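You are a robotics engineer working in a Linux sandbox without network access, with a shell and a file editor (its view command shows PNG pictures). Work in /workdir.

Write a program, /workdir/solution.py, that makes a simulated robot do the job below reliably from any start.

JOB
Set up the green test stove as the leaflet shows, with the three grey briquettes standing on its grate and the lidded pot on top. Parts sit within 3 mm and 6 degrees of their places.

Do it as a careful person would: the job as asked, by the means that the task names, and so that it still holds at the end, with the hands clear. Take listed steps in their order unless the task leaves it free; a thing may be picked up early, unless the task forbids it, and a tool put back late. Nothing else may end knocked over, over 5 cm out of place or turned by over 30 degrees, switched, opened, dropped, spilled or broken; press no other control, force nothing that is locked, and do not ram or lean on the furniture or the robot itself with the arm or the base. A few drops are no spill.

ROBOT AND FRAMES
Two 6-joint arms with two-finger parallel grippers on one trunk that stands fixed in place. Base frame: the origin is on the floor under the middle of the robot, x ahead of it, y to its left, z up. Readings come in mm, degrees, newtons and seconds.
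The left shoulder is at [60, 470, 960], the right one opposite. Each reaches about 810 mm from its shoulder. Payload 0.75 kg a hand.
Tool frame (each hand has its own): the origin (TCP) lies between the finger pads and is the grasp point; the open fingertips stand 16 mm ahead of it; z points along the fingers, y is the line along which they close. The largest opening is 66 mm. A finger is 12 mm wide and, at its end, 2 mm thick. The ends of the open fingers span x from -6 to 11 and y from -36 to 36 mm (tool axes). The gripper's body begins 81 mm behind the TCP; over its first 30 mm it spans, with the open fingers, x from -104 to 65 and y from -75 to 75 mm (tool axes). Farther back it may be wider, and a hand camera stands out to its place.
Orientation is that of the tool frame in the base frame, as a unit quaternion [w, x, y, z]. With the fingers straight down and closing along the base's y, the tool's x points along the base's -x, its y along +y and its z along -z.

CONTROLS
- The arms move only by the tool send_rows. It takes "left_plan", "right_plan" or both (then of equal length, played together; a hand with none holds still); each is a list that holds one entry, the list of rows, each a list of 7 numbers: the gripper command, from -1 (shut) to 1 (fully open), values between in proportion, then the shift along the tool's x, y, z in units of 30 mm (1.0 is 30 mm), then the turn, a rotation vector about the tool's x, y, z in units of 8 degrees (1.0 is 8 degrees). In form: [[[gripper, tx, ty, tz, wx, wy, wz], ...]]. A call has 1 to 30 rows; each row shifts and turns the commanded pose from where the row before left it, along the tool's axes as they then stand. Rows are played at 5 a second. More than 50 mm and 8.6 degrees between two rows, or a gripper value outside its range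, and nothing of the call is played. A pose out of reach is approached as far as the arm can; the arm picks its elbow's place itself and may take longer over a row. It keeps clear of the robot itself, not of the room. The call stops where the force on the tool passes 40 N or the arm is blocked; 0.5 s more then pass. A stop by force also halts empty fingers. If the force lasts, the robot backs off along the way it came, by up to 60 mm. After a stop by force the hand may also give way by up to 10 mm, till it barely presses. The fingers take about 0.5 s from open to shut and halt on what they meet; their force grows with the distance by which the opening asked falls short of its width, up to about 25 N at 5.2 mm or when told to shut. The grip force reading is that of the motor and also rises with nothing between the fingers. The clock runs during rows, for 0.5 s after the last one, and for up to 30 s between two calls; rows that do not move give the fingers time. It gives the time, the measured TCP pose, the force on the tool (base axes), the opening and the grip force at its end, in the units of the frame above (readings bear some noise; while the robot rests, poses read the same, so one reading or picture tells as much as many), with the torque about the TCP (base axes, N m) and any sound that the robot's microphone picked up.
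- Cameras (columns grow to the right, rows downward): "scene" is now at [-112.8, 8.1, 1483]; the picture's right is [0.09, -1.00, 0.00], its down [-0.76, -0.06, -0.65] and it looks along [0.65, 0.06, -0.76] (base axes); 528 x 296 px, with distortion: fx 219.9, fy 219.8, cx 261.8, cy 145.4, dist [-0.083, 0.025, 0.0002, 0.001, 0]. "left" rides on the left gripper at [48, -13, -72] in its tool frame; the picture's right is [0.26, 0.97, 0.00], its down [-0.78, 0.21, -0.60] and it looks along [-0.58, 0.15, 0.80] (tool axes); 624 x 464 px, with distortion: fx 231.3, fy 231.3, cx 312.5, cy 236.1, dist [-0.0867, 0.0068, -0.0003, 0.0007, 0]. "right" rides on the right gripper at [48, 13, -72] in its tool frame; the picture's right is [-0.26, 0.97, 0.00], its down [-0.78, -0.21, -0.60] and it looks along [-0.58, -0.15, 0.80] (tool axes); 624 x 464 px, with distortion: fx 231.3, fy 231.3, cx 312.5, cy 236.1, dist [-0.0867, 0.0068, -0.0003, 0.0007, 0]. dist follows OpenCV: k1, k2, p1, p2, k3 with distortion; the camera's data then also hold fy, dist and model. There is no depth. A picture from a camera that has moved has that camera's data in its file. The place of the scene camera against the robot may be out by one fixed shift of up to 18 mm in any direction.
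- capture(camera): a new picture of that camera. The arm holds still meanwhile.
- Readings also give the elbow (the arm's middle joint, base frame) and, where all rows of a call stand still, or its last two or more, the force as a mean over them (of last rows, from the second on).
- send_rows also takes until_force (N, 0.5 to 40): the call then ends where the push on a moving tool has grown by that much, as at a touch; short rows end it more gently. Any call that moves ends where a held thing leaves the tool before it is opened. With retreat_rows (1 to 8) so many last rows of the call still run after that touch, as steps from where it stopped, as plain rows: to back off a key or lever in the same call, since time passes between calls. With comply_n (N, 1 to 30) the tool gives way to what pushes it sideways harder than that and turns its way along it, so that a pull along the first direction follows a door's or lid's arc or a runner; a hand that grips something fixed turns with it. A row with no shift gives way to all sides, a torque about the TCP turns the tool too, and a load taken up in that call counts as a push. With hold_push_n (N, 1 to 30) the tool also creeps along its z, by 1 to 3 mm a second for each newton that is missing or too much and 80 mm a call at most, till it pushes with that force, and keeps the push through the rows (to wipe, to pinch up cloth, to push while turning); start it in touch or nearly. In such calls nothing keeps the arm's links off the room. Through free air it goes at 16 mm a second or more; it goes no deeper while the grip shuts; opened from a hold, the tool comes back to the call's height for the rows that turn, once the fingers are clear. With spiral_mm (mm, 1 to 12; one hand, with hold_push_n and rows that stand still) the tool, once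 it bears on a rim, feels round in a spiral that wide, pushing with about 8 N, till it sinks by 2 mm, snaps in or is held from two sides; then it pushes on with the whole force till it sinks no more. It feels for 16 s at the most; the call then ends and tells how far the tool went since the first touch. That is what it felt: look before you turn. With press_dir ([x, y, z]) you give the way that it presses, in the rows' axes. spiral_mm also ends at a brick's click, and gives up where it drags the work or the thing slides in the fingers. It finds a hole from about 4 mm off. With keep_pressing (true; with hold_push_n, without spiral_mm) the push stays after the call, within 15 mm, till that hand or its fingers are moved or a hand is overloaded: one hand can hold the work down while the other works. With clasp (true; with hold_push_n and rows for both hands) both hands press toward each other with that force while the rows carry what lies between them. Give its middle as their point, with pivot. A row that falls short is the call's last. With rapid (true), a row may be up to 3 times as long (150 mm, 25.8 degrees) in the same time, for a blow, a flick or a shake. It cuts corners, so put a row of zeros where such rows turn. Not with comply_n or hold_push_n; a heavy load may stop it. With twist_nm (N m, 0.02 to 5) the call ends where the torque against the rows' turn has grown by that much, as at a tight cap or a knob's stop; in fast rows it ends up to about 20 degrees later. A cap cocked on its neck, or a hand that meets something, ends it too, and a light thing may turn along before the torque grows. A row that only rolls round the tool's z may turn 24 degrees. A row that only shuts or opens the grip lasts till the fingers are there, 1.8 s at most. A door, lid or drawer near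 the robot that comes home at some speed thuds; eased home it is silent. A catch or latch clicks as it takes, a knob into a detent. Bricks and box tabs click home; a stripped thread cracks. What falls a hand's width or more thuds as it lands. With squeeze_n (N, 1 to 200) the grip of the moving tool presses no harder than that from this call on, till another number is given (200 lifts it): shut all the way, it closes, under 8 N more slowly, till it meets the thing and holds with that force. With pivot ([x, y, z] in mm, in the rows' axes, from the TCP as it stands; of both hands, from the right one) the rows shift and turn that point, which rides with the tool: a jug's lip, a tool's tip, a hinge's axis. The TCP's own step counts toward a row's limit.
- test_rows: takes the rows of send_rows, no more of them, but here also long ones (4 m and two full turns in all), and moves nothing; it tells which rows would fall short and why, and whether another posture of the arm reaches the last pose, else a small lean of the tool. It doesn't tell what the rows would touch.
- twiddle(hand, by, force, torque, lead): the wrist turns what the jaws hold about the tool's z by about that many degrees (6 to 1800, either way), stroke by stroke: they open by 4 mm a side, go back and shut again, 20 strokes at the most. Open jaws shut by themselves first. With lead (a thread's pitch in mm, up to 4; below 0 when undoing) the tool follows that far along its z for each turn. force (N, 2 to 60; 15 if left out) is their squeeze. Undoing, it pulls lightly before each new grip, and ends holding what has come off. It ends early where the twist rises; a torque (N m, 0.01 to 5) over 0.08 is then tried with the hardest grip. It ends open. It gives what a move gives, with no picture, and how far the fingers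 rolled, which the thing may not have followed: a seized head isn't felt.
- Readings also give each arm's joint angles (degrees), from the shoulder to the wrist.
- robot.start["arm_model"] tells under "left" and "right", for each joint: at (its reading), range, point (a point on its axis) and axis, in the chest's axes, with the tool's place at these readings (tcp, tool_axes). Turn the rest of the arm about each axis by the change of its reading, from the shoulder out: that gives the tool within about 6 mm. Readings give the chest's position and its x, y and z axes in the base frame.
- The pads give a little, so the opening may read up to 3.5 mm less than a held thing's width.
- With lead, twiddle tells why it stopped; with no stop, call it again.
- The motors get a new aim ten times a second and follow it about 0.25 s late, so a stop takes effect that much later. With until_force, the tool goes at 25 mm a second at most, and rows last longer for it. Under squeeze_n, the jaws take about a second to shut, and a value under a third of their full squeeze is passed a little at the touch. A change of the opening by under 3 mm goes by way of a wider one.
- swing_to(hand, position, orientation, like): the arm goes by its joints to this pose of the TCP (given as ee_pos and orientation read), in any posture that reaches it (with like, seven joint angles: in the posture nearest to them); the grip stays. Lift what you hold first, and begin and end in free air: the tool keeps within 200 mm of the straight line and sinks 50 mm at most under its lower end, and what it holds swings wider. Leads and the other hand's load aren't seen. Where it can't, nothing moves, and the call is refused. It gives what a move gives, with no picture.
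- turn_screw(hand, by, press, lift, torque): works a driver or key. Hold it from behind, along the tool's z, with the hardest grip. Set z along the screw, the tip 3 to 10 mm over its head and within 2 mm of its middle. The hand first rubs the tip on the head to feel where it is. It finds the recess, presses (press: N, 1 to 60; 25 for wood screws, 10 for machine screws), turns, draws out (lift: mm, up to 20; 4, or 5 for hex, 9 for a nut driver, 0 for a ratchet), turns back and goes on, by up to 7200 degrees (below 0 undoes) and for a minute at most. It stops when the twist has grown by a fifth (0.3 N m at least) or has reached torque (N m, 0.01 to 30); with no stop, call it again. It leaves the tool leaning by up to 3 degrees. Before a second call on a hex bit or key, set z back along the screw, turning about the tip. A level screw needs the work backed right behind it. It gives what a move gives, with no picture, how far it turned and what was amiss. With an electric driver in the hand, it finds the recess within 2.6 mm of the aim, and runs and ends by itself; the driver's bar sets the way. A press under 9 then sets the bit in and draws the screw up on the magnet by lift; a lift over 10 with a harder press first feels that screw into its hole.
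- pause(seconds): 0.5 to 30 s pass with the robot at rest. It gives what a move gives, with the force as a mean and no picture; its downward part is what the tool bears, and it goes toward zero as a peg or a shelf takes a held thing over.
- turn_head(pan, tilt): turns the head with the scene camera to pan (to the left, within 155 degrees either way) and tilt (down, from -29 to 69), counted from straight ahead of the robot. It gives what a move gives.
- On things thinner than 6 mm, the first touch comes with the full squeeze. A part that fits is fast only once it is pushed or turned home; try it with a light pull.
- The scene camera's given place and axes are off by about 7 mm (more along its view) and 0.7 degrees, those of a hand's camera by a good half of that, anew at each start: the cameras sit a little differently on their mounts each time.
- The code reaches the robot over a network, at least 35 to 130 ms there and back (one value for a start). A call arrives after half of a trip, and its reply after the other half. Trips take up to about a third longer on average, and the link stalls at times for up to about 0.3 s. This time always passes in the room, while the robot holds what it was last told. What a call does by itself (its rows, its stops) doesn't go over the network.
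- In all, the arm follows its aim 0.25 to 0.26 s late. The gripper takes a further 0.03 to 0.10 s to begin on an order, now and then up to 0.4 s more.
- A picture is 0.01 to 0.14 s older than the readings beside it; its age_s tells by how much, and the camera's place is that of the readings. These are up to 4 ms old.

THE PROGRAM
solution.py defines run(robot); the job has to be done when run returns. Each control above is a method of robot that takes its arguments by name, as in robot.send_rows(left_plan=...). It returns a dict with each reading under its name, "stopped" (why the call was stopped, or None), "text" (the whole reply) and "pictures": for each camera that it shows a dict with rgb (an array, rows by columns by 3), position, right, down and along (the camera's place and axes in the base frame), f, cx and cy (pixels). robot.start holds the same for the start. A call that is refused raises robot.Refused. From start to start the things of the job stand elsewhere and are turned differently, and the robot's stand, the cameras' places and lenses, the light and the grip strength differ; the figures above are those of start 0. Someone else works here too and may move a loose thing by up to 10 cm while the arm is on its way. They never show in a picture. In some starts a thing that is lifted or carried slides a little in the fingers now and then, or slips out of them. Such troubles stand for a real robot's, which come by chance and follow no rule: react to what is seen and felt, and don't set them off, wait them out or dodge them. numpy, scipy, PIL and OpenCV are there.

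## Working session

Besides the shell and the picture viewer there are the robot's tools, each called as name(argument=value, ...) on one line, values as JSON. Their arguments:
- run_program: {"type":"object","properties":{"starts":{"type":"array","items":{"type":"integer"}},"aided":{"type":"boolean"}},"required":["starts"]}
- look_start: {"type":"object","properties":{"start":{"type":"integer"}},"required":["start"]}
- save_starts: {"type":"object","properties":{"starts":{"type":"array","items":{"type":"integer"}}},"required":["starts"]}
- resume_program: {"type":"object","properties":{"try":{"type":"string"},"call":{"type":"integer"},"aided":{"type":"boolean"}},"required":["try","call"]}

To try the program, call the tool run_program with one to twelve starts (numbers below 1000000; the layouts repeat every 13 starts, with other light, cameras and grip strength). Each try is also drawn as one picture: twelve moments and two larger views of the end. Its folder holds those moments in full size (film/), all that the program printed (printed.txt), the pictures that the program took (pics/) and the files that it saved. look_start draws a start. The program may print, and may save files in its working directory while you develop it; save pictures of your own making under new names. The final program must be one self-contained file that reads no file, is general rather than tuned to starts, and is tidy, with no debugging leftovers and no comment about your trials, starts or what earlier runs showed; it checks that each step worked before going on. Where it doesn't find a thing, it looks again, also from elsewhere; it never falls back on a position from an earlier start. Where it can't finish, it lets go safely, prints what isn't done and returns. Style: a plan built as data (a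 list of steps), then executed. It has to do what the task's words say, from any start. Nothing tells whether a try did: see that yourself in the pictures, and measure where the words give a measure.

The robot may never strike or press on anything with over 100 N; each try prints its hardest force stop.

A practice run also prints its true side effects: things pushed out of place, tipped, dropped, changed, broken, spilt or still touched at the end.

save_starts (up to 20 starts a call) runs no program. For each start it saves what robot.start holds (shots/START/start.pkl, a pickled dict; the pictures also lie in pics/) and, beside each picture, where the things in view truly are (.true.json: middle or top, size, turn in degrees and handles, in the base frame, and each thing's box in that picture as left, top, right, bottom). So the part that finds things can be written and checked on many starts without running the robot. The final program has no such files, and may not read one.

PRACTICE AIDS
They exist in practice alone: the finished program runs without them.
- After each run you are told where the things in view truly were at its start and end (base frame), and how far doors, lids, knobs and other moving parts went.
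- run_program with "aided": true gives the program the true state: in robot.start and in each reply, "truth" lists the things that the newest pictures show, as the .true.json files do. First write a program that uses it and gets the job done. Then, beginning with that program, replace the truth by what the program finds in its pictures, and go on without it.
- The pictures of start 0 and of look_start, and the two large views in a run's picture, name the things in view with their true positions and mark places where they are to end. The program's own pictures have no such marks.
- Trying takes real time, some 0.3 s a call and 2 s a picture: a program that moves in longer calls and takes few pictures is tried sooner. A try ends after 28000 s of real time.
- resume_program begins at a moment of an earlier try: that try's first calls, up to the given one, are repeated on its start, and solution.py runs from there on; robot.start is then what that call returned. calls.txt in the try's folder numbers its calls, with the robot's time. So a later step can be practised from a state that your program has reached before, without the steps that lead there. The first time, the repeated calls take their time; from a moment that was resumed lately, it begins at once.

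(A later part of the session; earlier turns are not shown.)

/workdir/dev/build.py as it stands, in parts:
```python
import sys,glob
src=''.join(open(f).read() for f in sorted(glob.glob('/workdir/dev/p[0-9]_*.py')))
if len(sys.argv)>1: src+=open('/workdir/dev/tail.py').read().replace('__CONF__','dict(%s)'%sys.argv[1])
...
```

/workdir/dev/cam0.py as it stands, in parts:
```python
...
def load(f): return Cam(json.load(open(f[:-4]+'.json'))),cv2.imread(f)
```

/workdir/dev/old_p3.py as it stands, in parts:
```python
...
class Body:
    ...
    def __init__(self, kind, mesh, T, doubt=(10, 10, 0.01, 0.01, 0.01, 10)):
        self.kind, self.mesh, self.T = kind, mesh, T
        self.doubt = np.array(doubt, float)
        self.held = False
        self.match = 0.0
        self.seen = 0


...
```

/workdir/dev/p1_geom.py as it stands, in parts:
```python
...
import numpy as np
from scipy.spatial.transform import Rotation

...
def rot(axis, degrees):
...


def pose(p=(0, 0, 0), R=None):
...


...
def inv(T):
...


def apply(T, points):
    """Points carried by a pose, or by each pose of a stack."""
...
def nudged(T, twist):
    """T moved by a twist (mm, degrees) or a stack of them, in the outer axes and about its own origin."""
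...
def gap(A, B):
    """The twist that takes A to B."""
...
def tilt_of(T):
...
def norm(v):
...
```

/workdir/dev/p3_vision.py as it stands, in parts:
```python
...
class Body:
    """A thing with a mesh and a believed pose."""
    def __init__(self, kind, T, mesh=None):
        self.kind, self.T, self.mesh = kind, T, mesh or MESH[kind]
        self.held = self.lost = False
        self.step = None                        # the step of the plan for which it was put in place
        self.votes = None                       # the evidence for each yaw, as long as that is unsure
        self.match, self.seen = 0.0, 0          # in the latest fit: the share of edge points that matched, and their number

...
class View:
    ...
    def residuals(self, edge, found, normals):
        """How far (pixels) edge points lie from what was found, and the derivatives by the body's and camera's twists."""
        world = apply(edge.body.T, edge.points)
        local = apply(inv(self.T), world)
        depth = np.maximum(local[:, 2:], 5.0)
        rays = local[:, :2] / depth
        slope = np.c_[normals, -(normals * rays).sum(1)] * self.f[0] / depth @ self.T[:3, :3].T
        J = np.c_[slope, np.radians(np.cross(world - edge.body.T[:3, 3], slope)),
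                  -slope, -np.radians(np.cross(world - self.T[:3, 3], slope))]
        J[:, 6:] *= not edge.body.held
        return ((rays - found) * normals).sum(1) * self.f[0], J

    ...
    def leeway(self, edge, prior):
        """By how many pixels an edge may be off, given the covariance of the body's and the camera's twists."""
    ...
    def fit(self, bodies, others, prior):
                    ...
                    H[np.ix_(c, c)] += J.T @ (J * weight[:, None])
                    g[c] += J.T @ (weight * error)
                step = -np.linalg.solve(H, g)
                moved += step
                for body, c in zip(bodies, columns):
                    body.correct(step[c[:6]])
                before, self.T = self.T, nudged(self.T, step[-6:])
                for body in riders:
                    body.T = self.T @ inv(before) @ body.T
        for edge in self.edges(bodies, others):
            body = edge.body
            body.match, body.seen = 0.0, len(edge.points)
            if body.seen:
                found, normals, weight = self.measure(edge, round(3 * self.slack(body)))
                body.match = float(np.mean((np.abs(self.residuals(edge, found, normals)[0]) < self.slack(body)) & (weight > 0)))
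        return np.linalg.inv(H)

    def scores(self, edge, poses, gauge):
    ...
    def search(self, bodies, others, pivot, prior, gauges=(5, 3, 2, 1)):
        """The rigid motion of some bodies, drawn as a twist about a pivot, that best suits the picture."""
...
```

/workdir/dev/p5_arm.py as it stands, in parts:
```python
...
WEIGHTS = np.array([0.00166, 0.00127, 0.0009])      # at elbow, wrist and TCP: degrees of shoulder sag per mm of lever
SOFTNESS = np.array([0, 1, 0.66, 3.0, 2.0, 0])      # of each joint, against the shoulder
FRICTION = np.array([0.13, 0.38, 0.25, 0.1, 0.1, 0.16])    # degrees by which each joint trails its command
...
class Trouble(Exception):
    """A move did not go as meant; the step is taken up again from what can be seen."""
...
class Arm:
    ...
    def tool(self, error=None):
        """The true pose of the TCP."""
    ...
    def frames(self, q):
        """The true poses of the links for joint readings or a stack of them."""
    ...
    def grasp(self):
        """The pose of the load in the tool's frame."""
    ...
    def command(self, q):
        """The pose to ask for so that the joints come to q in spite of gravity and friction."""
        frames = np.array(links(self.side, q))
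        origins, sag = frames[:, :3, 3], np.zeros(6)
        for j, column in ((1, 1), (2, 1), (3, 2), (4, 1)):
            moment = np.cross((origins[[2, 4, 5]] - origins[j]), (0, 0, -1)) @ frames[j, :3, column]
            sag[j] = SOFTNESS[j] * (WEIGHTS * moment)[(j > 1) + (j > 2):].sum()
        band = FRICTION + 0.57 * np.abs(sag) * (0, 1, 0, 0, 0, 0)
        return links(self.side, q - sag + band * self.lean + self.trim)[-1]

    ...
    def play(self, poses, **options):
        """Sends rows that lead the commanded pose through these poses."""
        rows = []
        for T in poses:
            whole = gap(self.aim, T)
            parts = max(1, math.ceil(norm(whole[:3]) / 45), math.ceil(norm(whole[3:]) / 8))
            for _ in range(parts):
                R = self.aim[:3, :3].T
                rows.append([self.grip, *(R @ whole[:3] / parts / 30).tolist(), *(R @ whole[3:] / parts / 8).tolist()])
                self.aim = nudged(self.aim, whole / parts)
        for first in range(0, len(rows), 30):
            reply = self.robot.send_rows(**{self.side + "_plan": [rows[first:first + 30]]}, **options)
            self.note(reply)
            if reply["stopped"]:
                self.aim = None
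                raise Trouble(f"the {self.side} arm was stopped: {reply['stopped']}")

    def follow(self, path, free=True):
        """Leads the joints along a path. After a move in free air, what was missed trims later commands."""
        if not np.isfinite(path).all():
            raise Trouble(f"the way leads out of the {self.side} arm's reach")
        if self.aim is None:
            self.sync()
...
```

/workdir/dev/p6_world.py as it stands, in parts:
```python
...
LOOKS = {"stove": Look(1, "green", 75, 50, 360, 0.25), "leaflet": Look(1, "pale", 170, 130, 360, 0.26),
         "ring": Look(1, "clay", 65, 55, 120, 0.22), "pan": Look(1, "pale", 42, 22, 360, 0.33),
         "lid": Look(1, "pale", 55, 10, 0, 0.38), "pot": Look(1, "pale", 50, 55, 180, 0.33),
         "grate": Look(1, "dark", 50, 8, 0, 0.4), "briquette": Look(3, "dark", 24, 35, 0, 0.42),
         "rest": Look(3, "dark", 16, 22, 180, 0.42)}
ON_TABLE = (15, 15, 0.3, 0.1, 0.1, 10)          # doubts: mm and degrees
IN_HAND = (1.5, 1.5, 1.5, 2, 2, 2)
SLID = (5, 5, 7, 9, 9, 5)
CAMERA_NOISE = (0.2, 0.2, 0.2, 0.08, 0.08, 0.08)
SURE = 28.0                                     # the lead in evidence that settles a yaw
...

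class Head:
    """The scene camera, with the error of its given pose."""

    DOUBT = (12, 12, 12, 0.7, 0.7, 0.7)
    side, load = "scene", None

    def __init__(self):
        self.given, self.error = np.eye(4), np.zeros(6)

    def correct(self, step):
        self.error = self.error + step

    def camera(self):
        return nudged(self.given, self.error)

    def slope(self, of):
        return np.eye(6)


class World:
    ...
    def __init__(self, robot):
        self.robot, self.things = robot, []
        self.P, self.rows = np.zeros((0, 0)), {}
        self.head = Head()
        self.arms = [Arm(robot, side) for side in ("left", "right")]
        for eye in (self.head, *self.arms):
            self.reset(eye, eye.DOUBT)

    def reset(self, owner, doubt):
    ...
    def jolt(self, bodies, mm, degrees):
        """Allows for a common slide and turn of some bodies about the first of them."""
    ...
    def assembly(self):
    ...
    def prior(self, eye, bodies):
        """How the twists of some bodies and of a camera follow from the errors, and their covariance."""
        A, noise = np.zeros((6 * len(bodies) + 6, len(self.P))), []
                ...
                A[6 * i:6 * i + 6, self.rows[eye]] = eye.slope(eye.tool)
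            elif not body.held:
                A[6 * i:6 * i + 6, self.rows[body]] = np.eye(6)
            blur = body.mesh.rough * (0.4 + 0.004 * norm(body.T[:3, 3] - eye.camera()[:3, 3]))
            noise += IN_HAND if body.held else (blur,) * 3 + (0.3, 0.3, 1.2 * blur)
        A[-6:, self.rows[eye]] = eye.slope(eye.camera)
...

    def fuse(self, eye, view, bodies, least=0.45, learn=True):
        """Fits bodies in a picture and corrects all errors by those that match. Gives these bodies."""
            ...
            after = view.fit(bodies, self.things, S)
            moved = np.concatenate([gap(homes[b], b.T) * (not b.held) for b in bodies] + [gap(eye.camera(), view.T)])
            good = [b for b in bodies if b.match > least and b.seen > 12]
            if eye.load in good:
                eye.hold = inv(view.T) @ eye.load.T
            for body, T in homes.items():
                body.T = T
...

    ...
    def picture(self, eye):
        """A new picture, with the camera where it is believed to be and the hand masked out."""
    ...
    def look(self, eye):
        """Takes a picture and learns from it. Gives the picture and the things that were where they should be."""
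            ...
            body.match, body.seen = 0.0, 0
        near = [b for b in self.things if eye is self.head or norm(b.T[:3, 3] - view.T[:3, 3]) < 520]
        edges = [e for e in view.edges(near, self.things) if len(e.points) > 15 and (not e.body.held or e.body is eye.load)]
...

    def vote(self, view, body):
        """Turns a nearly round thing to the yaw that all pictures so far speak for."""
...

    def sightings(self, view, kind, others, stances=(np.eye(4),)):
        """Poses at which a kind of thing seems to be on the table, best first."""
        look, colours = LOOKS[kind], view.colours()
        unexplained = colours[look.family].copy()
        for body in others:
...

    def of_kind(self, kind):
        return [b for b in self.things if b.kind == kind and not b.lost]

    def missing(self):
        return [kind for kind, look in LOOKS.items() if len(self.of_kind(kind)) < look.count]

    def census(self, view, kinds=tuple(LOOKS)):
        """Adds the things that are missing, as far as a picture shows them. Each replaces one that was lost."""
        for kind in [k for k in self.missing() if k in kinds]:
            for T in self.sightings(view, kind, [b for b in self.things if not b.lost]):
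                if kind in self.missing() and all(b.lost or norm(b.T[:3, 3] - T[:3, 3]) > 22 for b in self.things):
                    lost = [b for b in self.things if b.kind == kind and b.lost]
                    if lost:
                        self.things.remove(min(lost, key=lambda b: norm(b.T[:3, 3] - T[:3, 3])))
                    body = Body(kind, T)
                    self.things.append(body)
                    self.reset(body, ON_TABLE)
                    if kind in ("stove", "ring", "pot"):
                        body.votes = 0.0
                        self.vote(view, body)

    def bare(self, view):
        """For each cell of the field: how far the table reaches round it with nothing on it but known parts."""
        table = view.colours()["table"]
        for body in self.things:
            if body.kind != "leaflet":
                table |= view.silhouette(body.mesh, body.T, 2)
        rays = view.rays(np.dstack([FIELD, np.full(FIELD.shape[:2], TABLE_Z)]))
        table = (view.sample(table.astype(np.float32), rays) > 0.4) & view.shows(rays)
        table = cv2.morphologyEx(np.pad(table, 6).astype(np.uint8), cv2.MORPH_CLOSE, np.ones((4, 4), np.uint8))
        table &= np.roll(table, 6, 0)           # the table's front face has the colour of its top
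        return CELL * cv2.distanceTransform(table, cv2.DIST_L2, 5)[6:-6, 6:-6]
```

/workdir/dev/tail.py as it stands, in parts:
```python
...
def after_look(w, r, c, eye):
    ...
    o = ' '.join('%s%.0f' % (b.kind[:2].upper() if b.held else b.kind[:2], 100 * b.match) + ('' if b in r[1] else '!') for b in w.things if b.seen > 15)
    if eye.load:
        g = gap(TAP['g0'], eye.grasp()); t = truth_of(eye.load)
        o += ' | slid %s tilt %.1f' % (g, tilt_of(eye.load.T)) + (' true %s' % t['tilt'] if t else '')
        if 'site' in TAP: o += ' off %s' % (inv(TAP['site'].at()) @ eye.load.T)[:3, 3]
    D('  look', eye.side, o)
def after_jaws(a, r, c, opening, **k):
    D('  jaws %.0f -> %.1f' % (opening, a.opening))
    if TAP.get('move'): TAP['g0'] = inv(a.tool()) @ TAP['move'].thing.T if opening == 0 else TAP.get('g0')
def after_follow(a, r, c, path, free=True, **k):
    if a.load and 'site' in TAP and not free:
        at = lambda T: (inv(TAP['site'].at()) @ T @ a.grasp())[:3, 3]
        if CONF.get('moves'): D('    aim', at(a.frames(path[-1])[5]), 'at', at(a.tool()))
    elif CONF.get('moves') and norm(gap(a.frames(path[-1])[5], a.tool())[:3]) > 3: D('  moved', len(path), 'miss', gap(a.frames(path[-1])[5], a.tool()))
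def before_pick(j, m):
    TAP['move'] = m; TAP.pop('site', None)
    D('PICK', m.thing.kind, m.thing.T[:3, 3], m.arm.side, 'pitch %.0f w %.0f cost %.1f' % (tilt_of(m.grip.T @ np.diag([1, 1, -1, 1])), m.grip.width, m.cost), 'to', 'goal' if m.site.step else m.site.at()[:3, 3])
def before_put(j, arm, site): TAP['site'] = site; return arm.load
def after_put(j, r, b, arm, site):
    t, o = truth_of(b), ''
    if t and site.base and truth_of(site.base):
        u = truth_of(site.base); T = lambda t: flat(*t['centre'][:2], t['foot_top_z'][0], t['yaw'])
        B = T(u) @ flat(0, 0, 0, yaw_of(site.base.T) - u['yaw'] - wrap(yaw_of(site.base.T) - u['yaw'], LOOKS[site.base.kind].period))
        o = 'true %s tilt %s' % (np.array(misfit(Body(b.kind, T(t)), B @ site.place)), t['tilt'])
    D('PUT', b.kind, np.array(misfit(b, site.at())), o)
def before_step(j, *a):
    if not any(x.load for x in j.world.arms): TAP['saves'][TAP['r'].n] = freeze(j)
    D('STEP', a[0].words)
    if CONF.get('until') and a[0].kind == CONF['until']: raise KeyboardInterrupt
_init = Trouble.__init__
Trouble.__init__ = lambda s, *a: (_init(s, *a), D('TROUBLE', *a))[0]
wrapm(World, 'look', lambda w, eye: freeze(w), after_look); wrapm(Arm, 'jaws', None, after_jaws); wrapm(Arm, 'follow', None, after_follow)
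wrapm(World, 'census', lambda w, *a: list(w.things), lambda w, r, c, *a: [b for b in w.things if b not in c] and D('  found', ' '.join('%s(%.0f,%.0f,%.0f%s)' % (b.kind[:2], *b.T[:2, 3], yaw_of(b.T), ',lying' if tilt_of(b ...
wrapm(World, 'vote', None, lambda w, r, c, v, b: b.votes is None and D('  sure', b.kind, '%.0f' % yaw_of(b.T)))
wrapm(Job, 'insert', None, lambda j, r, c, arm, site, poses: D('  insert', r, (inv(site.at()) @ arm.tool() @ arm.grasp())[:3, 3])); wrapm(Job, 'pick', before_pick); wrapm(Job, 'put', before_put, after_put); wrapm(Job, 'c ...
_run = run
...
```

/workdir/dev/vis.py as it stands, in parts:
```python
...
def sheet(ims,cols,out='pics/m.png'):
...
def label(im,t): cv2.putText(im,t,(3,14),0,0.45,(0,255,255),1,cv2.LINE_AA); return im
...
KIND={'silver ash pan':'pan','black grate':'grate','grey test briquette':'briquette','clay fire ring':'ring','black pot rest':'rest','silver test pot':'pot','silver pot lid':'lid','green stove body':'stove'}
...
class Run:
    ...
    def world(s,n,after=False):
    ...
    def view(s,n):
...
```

```bash
cd /workdir && cp -r dev /tmp/dev_020 && python3 - <<'E'
import re
def sub(f,a,b,n=1):
    s=open(f).read(); assert s.count(a)>=1,(f,a); assert n!=1 or s.count(a)==1,(f,a,s.count(a)); open(f,'w').write(s.replace(a,b))
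# ---- vision
f='dev/p3_vision.py'
sub(f,"""        J[:, 6:] *= not edge.body.held
""","")
sub(f,"""                    body.T = self.T @ inv(before) @ body.T
        for edge in self.edges(bodies, others):
""","""                    body.T = self.T @ inv(before) @ body.T
        self.rate(bodies, others)
        return np.linalg.inv(H)

    def rate(self, bodies, others):
        \"\"\"Notes for each body how many of its edge points are in view and what share of them matches.\"\"\"
        for edge in self.edges(bodies, others):
""")
sub(f,"""& (weight > 0)))
        return np.linalg.inv(H)
""","""& (weight > 0)))
""")
sub(f,"""        self.held = self.lost = False
""","""        self.held = False
        self.lost = False                       # in hand or not, it was not seen where it should be
""")
# ---- arm
f='dev/p5_arm.py'
sub(f,"""SOFTNESS =""","""LOADS = {"pan": 0.0003, "grate": 0.0012, "briquette": 0.0003, "ring": 0.0015, "rest": 0.0002, "pot": 0.001, "lid": 0.0005}
SOFTNESS =""")
sub(f,"""        origins, sag = frames[:, :3, 3], np.zeros(6)
        for j, column in ((1, 1), (2, 1), (3, 2), (4, 1)):
            moment = np.cross((origins[[2, 4, 5]] - origins[j]), (0, 0, -1)) @ frames[j, :3, column]
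            sag[j] = SOFTNESS[j] * (WEIGHTS * moment)[(j > 1) + (j > 2):].sum()
""","""        weights, centres, sag = WEIGHTS, frames[[2, 4, 5], :3, 3], np.zeros(6)
        if self.load:
            weights, centres = np.r_[weights, LOADS[self.load.kind]], np.r_[centres, apply(frames[5] @ self.grasp(), [(0, 0, 20)])]
        for j, column in ((1, 1), (2, 1), (3, 2), (4, 1)):
            moment = np.cross(centres - frames[j, :3, 3], (0, 0, -1)) @ frames[j, :3, column]
            sag[j] = SOFTNESS[j] * (weights * moment)[(j > 1) + (j > 2):].sum()
""")
sub(f,"""                raise Trouble(f"the {self.side} arm was stopped: {reply['stopped']}")
""","""                raise Trouble(f"the {self.side} arm was stopped: {reply['stopped']}")
            if self.dropped():
                raise Trouble(f"the {self.load.kind} slipped out")

    def dropped(self):
        return self.load is not None and self.opening < 0.5 * self.width
""")
# ---- world
f='dev/p6_world.py'
sub(f,"""IN_HAND = (1.5, 1.5, 1.5, 2, 2, 2)
SLID = (5, 5, 7, 9, 9, 5)
""","""SLID = np.array([6, 1.5, 6, 2.5, 10, 2.5])       # between the pads, in the tool's axes
ASTRAY = np.array([7, 7, 6, 8, 8, 8])
FALLEN = {"briquette": [pose((-33, 0, 17.7), rot("y", 90))], "rest": [pose((0, 20, 7.9), rot("x", 90))]}
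""")
sub(f,"""class Head:""","""def spread(pivot, doubt, T):
    \"\"\"The covariance of a pose's twist, given doubts along and about the axes of a pivot that carries it.\"\"\"
    A = np.array([gap(T, pivot @ nudged(np.eye(4), 0.01 * e) @ inv(pivot) @ T) / 0.01 for e in np.diag(doubt)])
    return A.T @ A


class Head:""")
sub(f,"""        self.robot, self.things = robot, []
""","""        self.robot, self.things = robot, []
        self.upset = set()                      # the kinds of which one may have fallen over
""")
sub(f,"""            elif not body.held:
                A[6""","""            else:
                A[6""")
sub(f,"""noise += IN_HAND if body.held else (blur,) * 3 + (0.3, 0.3, 1.2 * blur)""","""noise += (blur,) * 3 + (0.3, 0.3, 1.2 * blur)""")
sub(f,"""gap(homes[b], b.T) * (not b.held) for""","""gap(homes[b], b.T) for""")
sub(f,"""            if eye.load in good:
                eye.hold = inv(view.T) @ eye.load.T
""","")
s=open(f).read()
a=s.index("        near = [b for b in self.things if eye is self.head"); b=s.index("    def vote(self")
s=s[:a]+'''        if eye.load:
            eye.load.lost = not self.refit(view, eye.load, eye.tool(), SLID)
            eye.hold = inv(view.T) @ eye.load.T
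        near = [b for b in self.things if not b.held and (eye is self.head or norm(b.T[:3, 3] - view.T[:3, 3]) < 520)]
        edges = [e for e in view.edges(near, self.things) if len(e.points) > 15]
        shown = [e.body for e in edges]
        if edges and min(view.leeway(e, self.prior(eye, [e.body])[1]) for e in edges) > 4:
            view.T = inv(view.search(shown, self.things, view.T, self.prior(eye, [])[1])) @ view.T
            self.fuse(eye, view, shown, learn=False)
        if any(b.votes is not None for b in shown):
            for body in self.fuse(eye, view, shown, 0.35, learn=False):
                if body.votes is not None:
                    self.vote(view, body)
        good = self.fuse(eye, view, shown)
        for body in good:
            body.lost = False
        return view, good

    def refit(self, view, body, pivot, doubt):
        """Seeks a body round its pose and moves it if it then suits the picture clearly better. Tells whether it suits."""
        view.rate([body], self.things)
        home, camera, seen = body.T, view.T, body.seen
        best = (max(body.match + 0.13, 0.58), home)
        if body.match < 0.8 and seen > 12:
            for start in (home, view.search([body], self.things, pivot, spread(pivot, doubt, pivot)) @ home):
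                body.T = start
                view.fit([body], self.things, block_diag(spread(pivot, 0.3 * doubt, start), 1e-6 * np.eye(6)))
                view.T = camera
                best = max(best, (body.match * (body.seen > 0.5 * seen), body.T), key=lambda entry: entry[0])
            body.T = best[1]
            view.rate([body], self.things)
        return body.match > 0.4 or seen <= 12

'''+s[b:]
a=s.index("    def of_kind(self"); b=s.index("    def bare(self")
s=s[:a]+'''    def of_kind(self, kind):
        return [b for b in self.things if b.kind == kind]

    def missing(self):
        return [kind for kind, look in LOOKS.items() if len(self.of_kind(kind)) < look.count]

    def forget(self, body):
        self.things.remove(body)
        self.upset.add(body.kind)

    def census(self, view, kinds=tuple(LOOKS)):
        """Adds the things that are missing, as far as a picture shows them."""
        for kind in [k for k in self.missing() if k in kinds]:
            for T in self.sightings(view, kind, self.things):
                middles = [apply(b.T, (0, 0, 20)) for b in self.things]
                if kind in self.missing() and all(norm(middle - apply(T, (0, 0, 20))) > 22 for middle in middles):
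                    body = Body(kind, T)
                    self.things.append(body)
                    self.reset(body, ON_TABLE)
                    if kind in ("stove", "ring", "pot"):
                        body.votes = 0.0
                        self.vote(view, body)

    def relocate(self, eye, view):
        """Seeks the stove, with all that is on it, far round its old place."""
        group = self.assembly()
        homes = [b.T for b in group]
        motion = view.search(group, self.things, group[0].T, np.diag(np.square((45, 45, 0, 0, 0, 12))))
        for body in group:
            body.T = motion @ body.T
        self.jolt(group, 5, 8)
        group[0].lost = group[0] not in self.fuse(eye, view, group, 0.5)
        for body, home in zip(group, homes):
            body.T = home if group[0].lost else body.T

'''+s[b:]
open(f,'w').write(s)
sub(f,"""    def sightings(self, view, kind, others, stances=(np.eye(4),)):""","""    def sightings(self, view, kind, others):""")
sub(f,"""        unexplained = colours""","""        stances = [np.eye(4), *FALLEN.get(kind, [])[:kind in self.upset]]
        unexplained = colours""")
sub('dev/p1_geom.py',"from scipy.spatial","from scipy.linalg import block_diag\nfrom scipy.spatial")
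E
cat > /tmp/a.py <<'E'
exec(open('dev/vis.py').read())
R=Run('020_'); hold=None; last=None
for n in sorted(R.snaps):
    W,e=R.world(n); W.upset=set()
    if not e.load: hold=None; continue
    if hold is None: hold=e.hold; g0=e.grasp()
    e.hold=hold; v=W.picture(e); v.rate([e.load],W.things); m0=e.load.match; home=e.load.T
    ms=[]
    f=v.fit
    def fit(*a): r=f(*a); ms.append((round(e.load.match,2),gap(home,e.load.T).round(1).tolist())); return r
    v.fit=fit
    W.refit(v,e.load,e.tool(),SLID); hold=e.hold=inv(v.T)@e.load.T
    t=[t for t in R.snaps[n][4] if KIND.get(t['name'])==e.load.kind]; t=min(t,key=lambda t:norm(np.array(t['centre'])-e.load.T[:3,3]))['tilt'] if t else None
    print(n,e.load.kind[:4],e.load.seen,'%.2f -> %.2f'%(m0,e.load.match),'MOVED' if e.load.T is not home else '',max(ms)[0] if ms else '',gap(g0,e.grasp()).round(1) if e.load.T is not home else '','tilt %.1f'%tilt_of(e.load.T),t)
E
OMP_NUM_THREADS=1 python3 /tmp/a.py
```

```text
26 pan 84 0.60 -> 0.79 MOVED 0.79 [-0.7  0.6 -0.4 -0.2 -0.6 -0.5] tilt 0.5 0
29 pan 85 0.26 -> 0.93 MOVED 0.93 [ 1.6  0.7  4.  -0.3  4.1 -0.5] tilt 4.9 5
31 pan 85 0.95 -> 0.95    tilt 3.3 4
33 pan 85 0.95 -> 0.95    tilt 2.6 3
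45 pan 23 0.52 -> 0.52  0.42  tilt 1.3 1
65 grat 226 0.37 -> 0.86 MOVED 0.86 [ 1.2 -0.2 -0.4  0.1 -0.9  4.2] tilt 1.6 1
68 grat 220 0.71 -> 0.71  0.74  tilt 0.8 1
70 grat 216 0.78 -> 0.78  0.86  tilt 0.7 1
77 grat 219 0.12 -> 0.12  0.58  tilt 4.2 2
86 grat 227 0.05 -> 0.61 MOVED 0.61 [  5.7  -3.  -12.8   1.7   5.5   4.6] tilt 12.9 7
94 grat 240 0.18 -> 0.94 MOVED 0.94 [  4.9  -3.3 -17.4   0.2  -8.5   8.2] tilt 2.8 1
101 grat 244 0.47 -> 0.93 MOVED 0.93 [  4.8  -3.2 -16.7  -2.8  -9.5  10.7] tilt 1.6 1
111 grat 260 0.05 -> 0.05  0.35  tilt 1.9 4
113 grat 232 0.11 -> 0.93 MOVED 0.93 [  2.6  -3.4 -13.7  -2.7 -12.9  10.9] tilt 0.8 2
122 grat 235 0.11 -> 0.11  0.47  tilt 1.7 1
131 grat 233 0.01 -> 0.93 MOVED 0.93 [ -0.5  -2.1  -8.7  -3.8 -13.5  11. ] tilt 2.0 1
149 briq 161 0.54 -> 0.94 MOVED 0.94 [ 1.7  0.8 -0.3 -0.  -0.3  0.2] tilt 0.2 0
153 briq 179 0.95 -> 0.95    tilt 0.4 1
155 briq 179 0.73 -> 0.73  0.82  tilt 0.8 2
157 briq 164 0.52 -> 0.73 MOVED 0.73 [ 4.   1.   3.9 -3.1  3.9 -1.8] tilt 6.1 1
162 briq 158 0.75 -> 0.75  0.75  tilt 6.4 1
179 briq 146 0.79 -> 0.79  0.87  tilt 1.0 1
182 briq 146 0.87 -> 0.87    tilt 0.2 0
184 briq 146 0.84 -> 0.84    tilt 0.3 0
186 briq 136 0.81 -> 0.81    tilt 0.3 0
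189 briq 130 0.76 -> 0.76  0.88  tilt 0.6 0
205 briq 144 0.67 -> 0.67  0.74  tilt 0.1 0
208 briq 119 0.66 -> 0.66  0.7  tilt 0.2 1
210 briq 128 0.77 -> 0.77  0.87  tilt 0.6 1
212 briq 133 0.71 -> 0.71  0.77  tilt 0.3 0
219 briq 140 0.74 -> 0.74  0.74  tilt 0.6 1
234 briq 139 0.64 -> 0.96 MOVED 0.96 [ 0.2  0.  -1.2  0.3 -3.   0.2] tilt 3.1 0
237 briq 139 0.89 -> 0.89    tilt 0.5 2
239 briq 139 0.93 -> 0.93    tilt 0.4 3
241 briq 140 0.96 -> 0.96    tilt 0.2 3
247 briq 140 0.94 -> 0.94    tilt 0.4 3
266 briq 153 0.58 -> 0.94 MOVED 0.94 [ 0.  -0.5  2.2  0.4 -1.6 -0.1] tilt 0.3 0
269 briq 132 0.72 -> 0.72  0.68  tilt 0.2 1
271 briq 129 0.67 -> 0.67  0.64  tilt 0.5 0
273 briq 140 0.64 -> 0.64  0.6  tilt 1.1 1
280 briq 153 0.69 -> 0.69  0.73  tilt 1.2 0
298 ring 149 0.14 -> 0.86 MOVED 0.86 [-1.2  1.4  1.2 -1.1 -0.1 -0.7] tilt 1.5 2
301 ring 148 0.58 -> 0.76 MOVED 0.76 [-1.1  1.5  1.6 -1.4 -0.  -1.1] tilt 0.8 1
303 ring 138 0.67 -> 0.67  0.65  tilt 1.2 1
306 ring 139 0.14 -> 0.79 MOVED 0.79 [-0.7  2.8  4.8 -2.5  0.1 -1.3] tilt 1.3 1
314 ring 141 0.62 -> 0.78 MOVED 0.78 [-0.9  2.4  5.3 -2.4 -0.1 -1.3] tilt 0.2 0
332 rest 232 0.25 -> 0.60 MOVED 0.6 [ 1.7 -1.8 12.3  0.7 -1.5  3.2] tilt 1.3 0
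348 rest 196 0.51 -> 0.80 MOVED 0.8 [ 0.1  0.7 -0.5 -0.4 -0.3 -0.4] tilt 0.3 0
351 rest 175 0.67 -> 0.67  0.75  tilt 1.2 2
353 rest 174 0.72 -> 0.72  0.7  tilt 11.5 11
359 rest 182 0.60 -> 0.60  0.69  tilt 1.0 0
```

```bash
cd /workdir && cat > /tmp/a.py <<'E'
exec(open('dev/vis.py').read())
R=Run('020_'); ims=[]
for n in (70,77,86,94,131,155,157,162):
    W,v=R.view(n); e=W.arms[R.snaps[n][1]=='right']
    print(n,e.opening,[(t['centre'],t['foot_top_z'],t['tilt']) for t in R.snaps[n][4] if KIND.get(t['name'])==e.load.kind][:1], e.load.T[:3,3],W.of_kind('stove')[0].T[:3,3])
    im=(255*(v.rgb/255)**0.6).astype(np.uint8)[::-1,::-1,::-1]
    ims.append(label(np.ascontiguousarray(im[30:380,140:490]),str(n)))
sheet(ims,4)
E
OMP_NUM_THREADS=1 python3 /tmp/a.py
```

```text
70 12.6 [([398.0, 49.0, 846.0], [822.0, 871.0], 1)] [401.32  58.11 825.75] [402.06  58.62 749.98]
77 12.6 [([398.0, 47.0, 845.0], [819.0, 871.0], 2)] [400.18  55.68 822.35] [402.32  59.16 750.01]
86 12.2 [([399.0, 50.0, 846.0], [816.0, 877.0], 7)] [399.59  56.28 823.77] [402.12  59.14 750.03]
94 12.2 [([400.0, 49.0, 846.0], [821.0, 871.0], 1)] [402.95  58.14 823.67] [402.13  59.11 750.03]
131 12.2 [([400.0, 49.0, 825.0], [800.0, 850.0], 1)] [403.34  58.17 802.42] [402.3   59.   750.08]
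155 33.7 [([458.0, -261.0, 783.0], [750.0, 816.0], 0)] [431.39  52.16 857.41] [402.52  59.09 750.11]
157 33.7 [([458.0, -261.0, 783.0], [750.0, 816.0], 0)] [430.63  52.04 817.09] [402.54  59.06 750.12]
162 33.7 [([458.0, -261.0, 783.0], [750.0, 816.0], 0)] [431.5   53.25 808.38] [402.4   58.97 750.13]
```

View /workdir/pics/m.png

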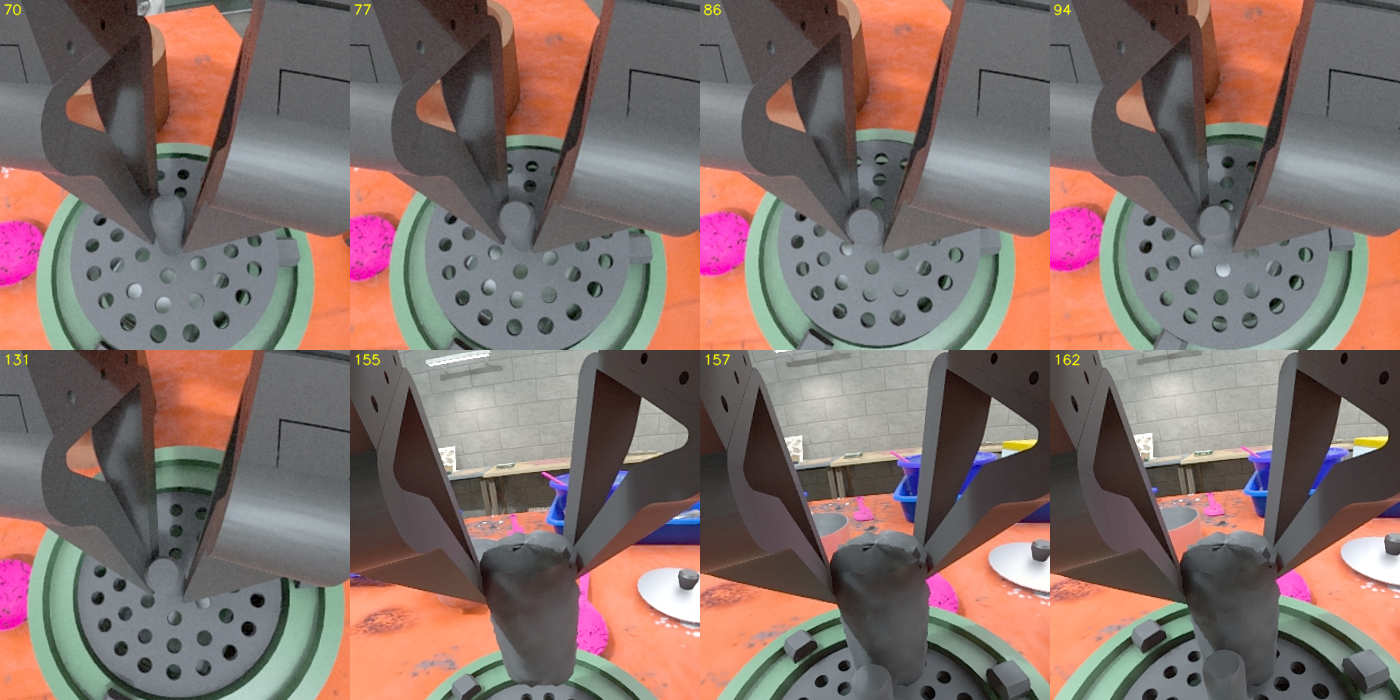

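```bash
cd /workdir && cat > dev/ed.py <<'E'
def sub(f,a,b,n=1):
    f='/workdir/dev/'+f; s=open(f).read(); assert s.count(a)==n,(f,a,s.count(a)); open(f,'w').write(s.replace(a,b))
def between(f,a,b,new):
    f='/workdir/dev/'+f; s=open(f).read(); i=s.index(a); j=s.index(b,i) if b else len(s); open(f,'w').write(s[:i]+new+s[j:])
P1,P2,P3,P4,P5,P6,P7,P8='p1_geom.py p2_parts.py p3_vision.py p4_kin.py p5_arm.py p6_world.py p7_clear.py p8_job.py'.split()
E
python3 - <<'E'
exec(open('/workdir/dev/ed.py').read())
between(P6,"    def refit(self","    def vote(self",'''    def refit(self, view, body, pivot, doubt):
        """Seeks a body round its pose and moves it if it then suits the picture clearly better. Tells whether it suits."""
        view.rate([body], self.things)
        home, camera, seen = body.T, view.T, body.seen
        best = (max(body.match + 0.13, 0.52), home)
        for width in (0, 1, 2.5) if body.match < 0.8 and seen > 12 else ():
            body.T = home
            if width:
                body.T = view.search([body], self.things, pivot, spread(pivot, width * doubt, pivot)) @ home
            view.fit([body], self.things, block_diag(spread(pivot, 0.4 * doubt, body.T), 1e-6 * np.eye(6)))
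            view.T = camera
            unlikely = 0.025 * norm(gap(np.eye(4), inv(pivot) @ body.T @ inv(home) @ pivot) / doubt) ** 2
            best = max(best, (body.match * (body.seen > 0.5 * seen) - unlikely, body.T), key=lambda entry: entry[0])
        body.T = best[1]
        view.rate([body], self.things)
        return body.match > 0.4 or seen <= 12

''')
sub(P6,"SLID = np.array([6, 1.5, 6, 2.5, 10, 2.5])       #","SLID = np.array([3, 1, 3, 3, 8, 3])             #")
E
OMP_NUM_THREADS=1 python3 - <<'E'
exec(open('dev/vis.py').read())
R=Run('020_'); hold=None; last=None
for n in sorted(R.snaps):
    W,e=R.world(n); W.upset=set()
    if not e.load: hold=None; continue
    if hold is None: hold=e.hold; g0=e.grasp()
    e.hold=hold; v=W.picture(e); v.rate([e.load],W.things); m0=e.load.match; home=e.load.T
    W.refit(v,e.load,e.tool(),SLID); hold=e.hold=inv(v.T)@e.load.T
    t=[t for t in R.snaps[n][4] if KIND.get(t['name'])==e.load.kind]; t=min(t,key=lambda t:norm(np.array(t['centre'])-e.load.T[:3,3]))['tilt'] if t else None
    if e.load.T is not home or m0<0.6: print(n,e.load.kind[:4],e.load.seen,'%.2f -> %.2f'%(m0,e.load.match),gap(g0,e.grasp()).round(1) if e.load.T is not home else '','tilt %.1f'%tilt_of(e.load.T),t)
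E
```

```text
26 pan 85 0.60 -> 0.74 [-0.6  0.7 -0.6 -0.4 -0.6 -0.5] tilt 0.5 0
29 pan 83 0.26 -> 0.87 [ 2.4  0.8  3.3 -0.5  4.3 -0.4] tilt 5.0 5
45 pan 24 0.50 -> 0.50  tilt 1.5 1
65 grat 227 0.37 -> 0.87 [ 1.  -0.3 -0.4  0.1 -0.4  0.9] tilt 0.9 1
77 grat 222 0.11 -> 0.11  tilt 4.7 2
86 grat 214 0.08 -> 0.79 [ -4.6  -0.1  -1.9  -1.1 -13.9   4.6] tilt 6.7 7
94 grat 225 0.14 -> 0.64 [ -2.2   0.7  -4.8  -2.2 -14.4   4.3] tilt 4.0 1
101 grat 222 0.60 -> 0.60  tilt 4.0 1
111 grat 220 0.30 -> 0.70 [ -4.4  -0.1  -2.1  -0.9 -15.9   4.3] tilt 4.9 4
113 grat 218 0.57 -> 0.57  tilt 3.0 2
122 grat 217 0.50 -> 0.88 [ -4.2   0.1  -2.1  -1.2 -14.7   3.8] tilt 1.1 1
131 grat 219 0.43 -> 0.92 [ -4.   -0.4  -2.2  -0.4 -13.7   3.4] tilt 1.0 1
149 briq 161 0.54 -> 0.92 [ 1.3  0.9  0.2 -0.6 -0.4  0.4] tilt 0.8 0
157 briq 160 0.49 -> 0.82 [ 2.7  1.   4.1 -3.4 -1.9 -4.1] tilt 0.2 1
234 briq 140 0.64 -> 0.99 [ 0.3  0.  -1.5  0.3 -3.   2. ] tilt 3.1 0
266 briq 152 0.58 -> 0.96 [-0.  -0.6  2.   0.5 -1.7 -0.1] tilt 0.4 0
298 ring 145 0.14 -> 0.86 [-1.2  1.4  1.2 -1.1 -0.1 -0.9] tilt 1.5 2
301 ring 149 0.62 -> 0.79 [-1.1  1.5  1.6 -1.4 -0.  -1.4] tilt 0.8 1
306 ring 139 0.15 -> 0.78 [-0.7  2.7  4.9 -2.4  0.1 -0.7] tilt 1.3 1
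314 ring 140 0.55 -> 0.82 [-0.9  2.1  5.5 -2.4 -0.1 -1.4] tilt 0.2 0
332 rest 213 0.25 -> 0.25  tilt 0.3 0
348 rest 197 0.51 -> 0.82 [-0.2  1.1 -0.4 -1.7 -1.3 -1.7] tilt 1.7 0
```

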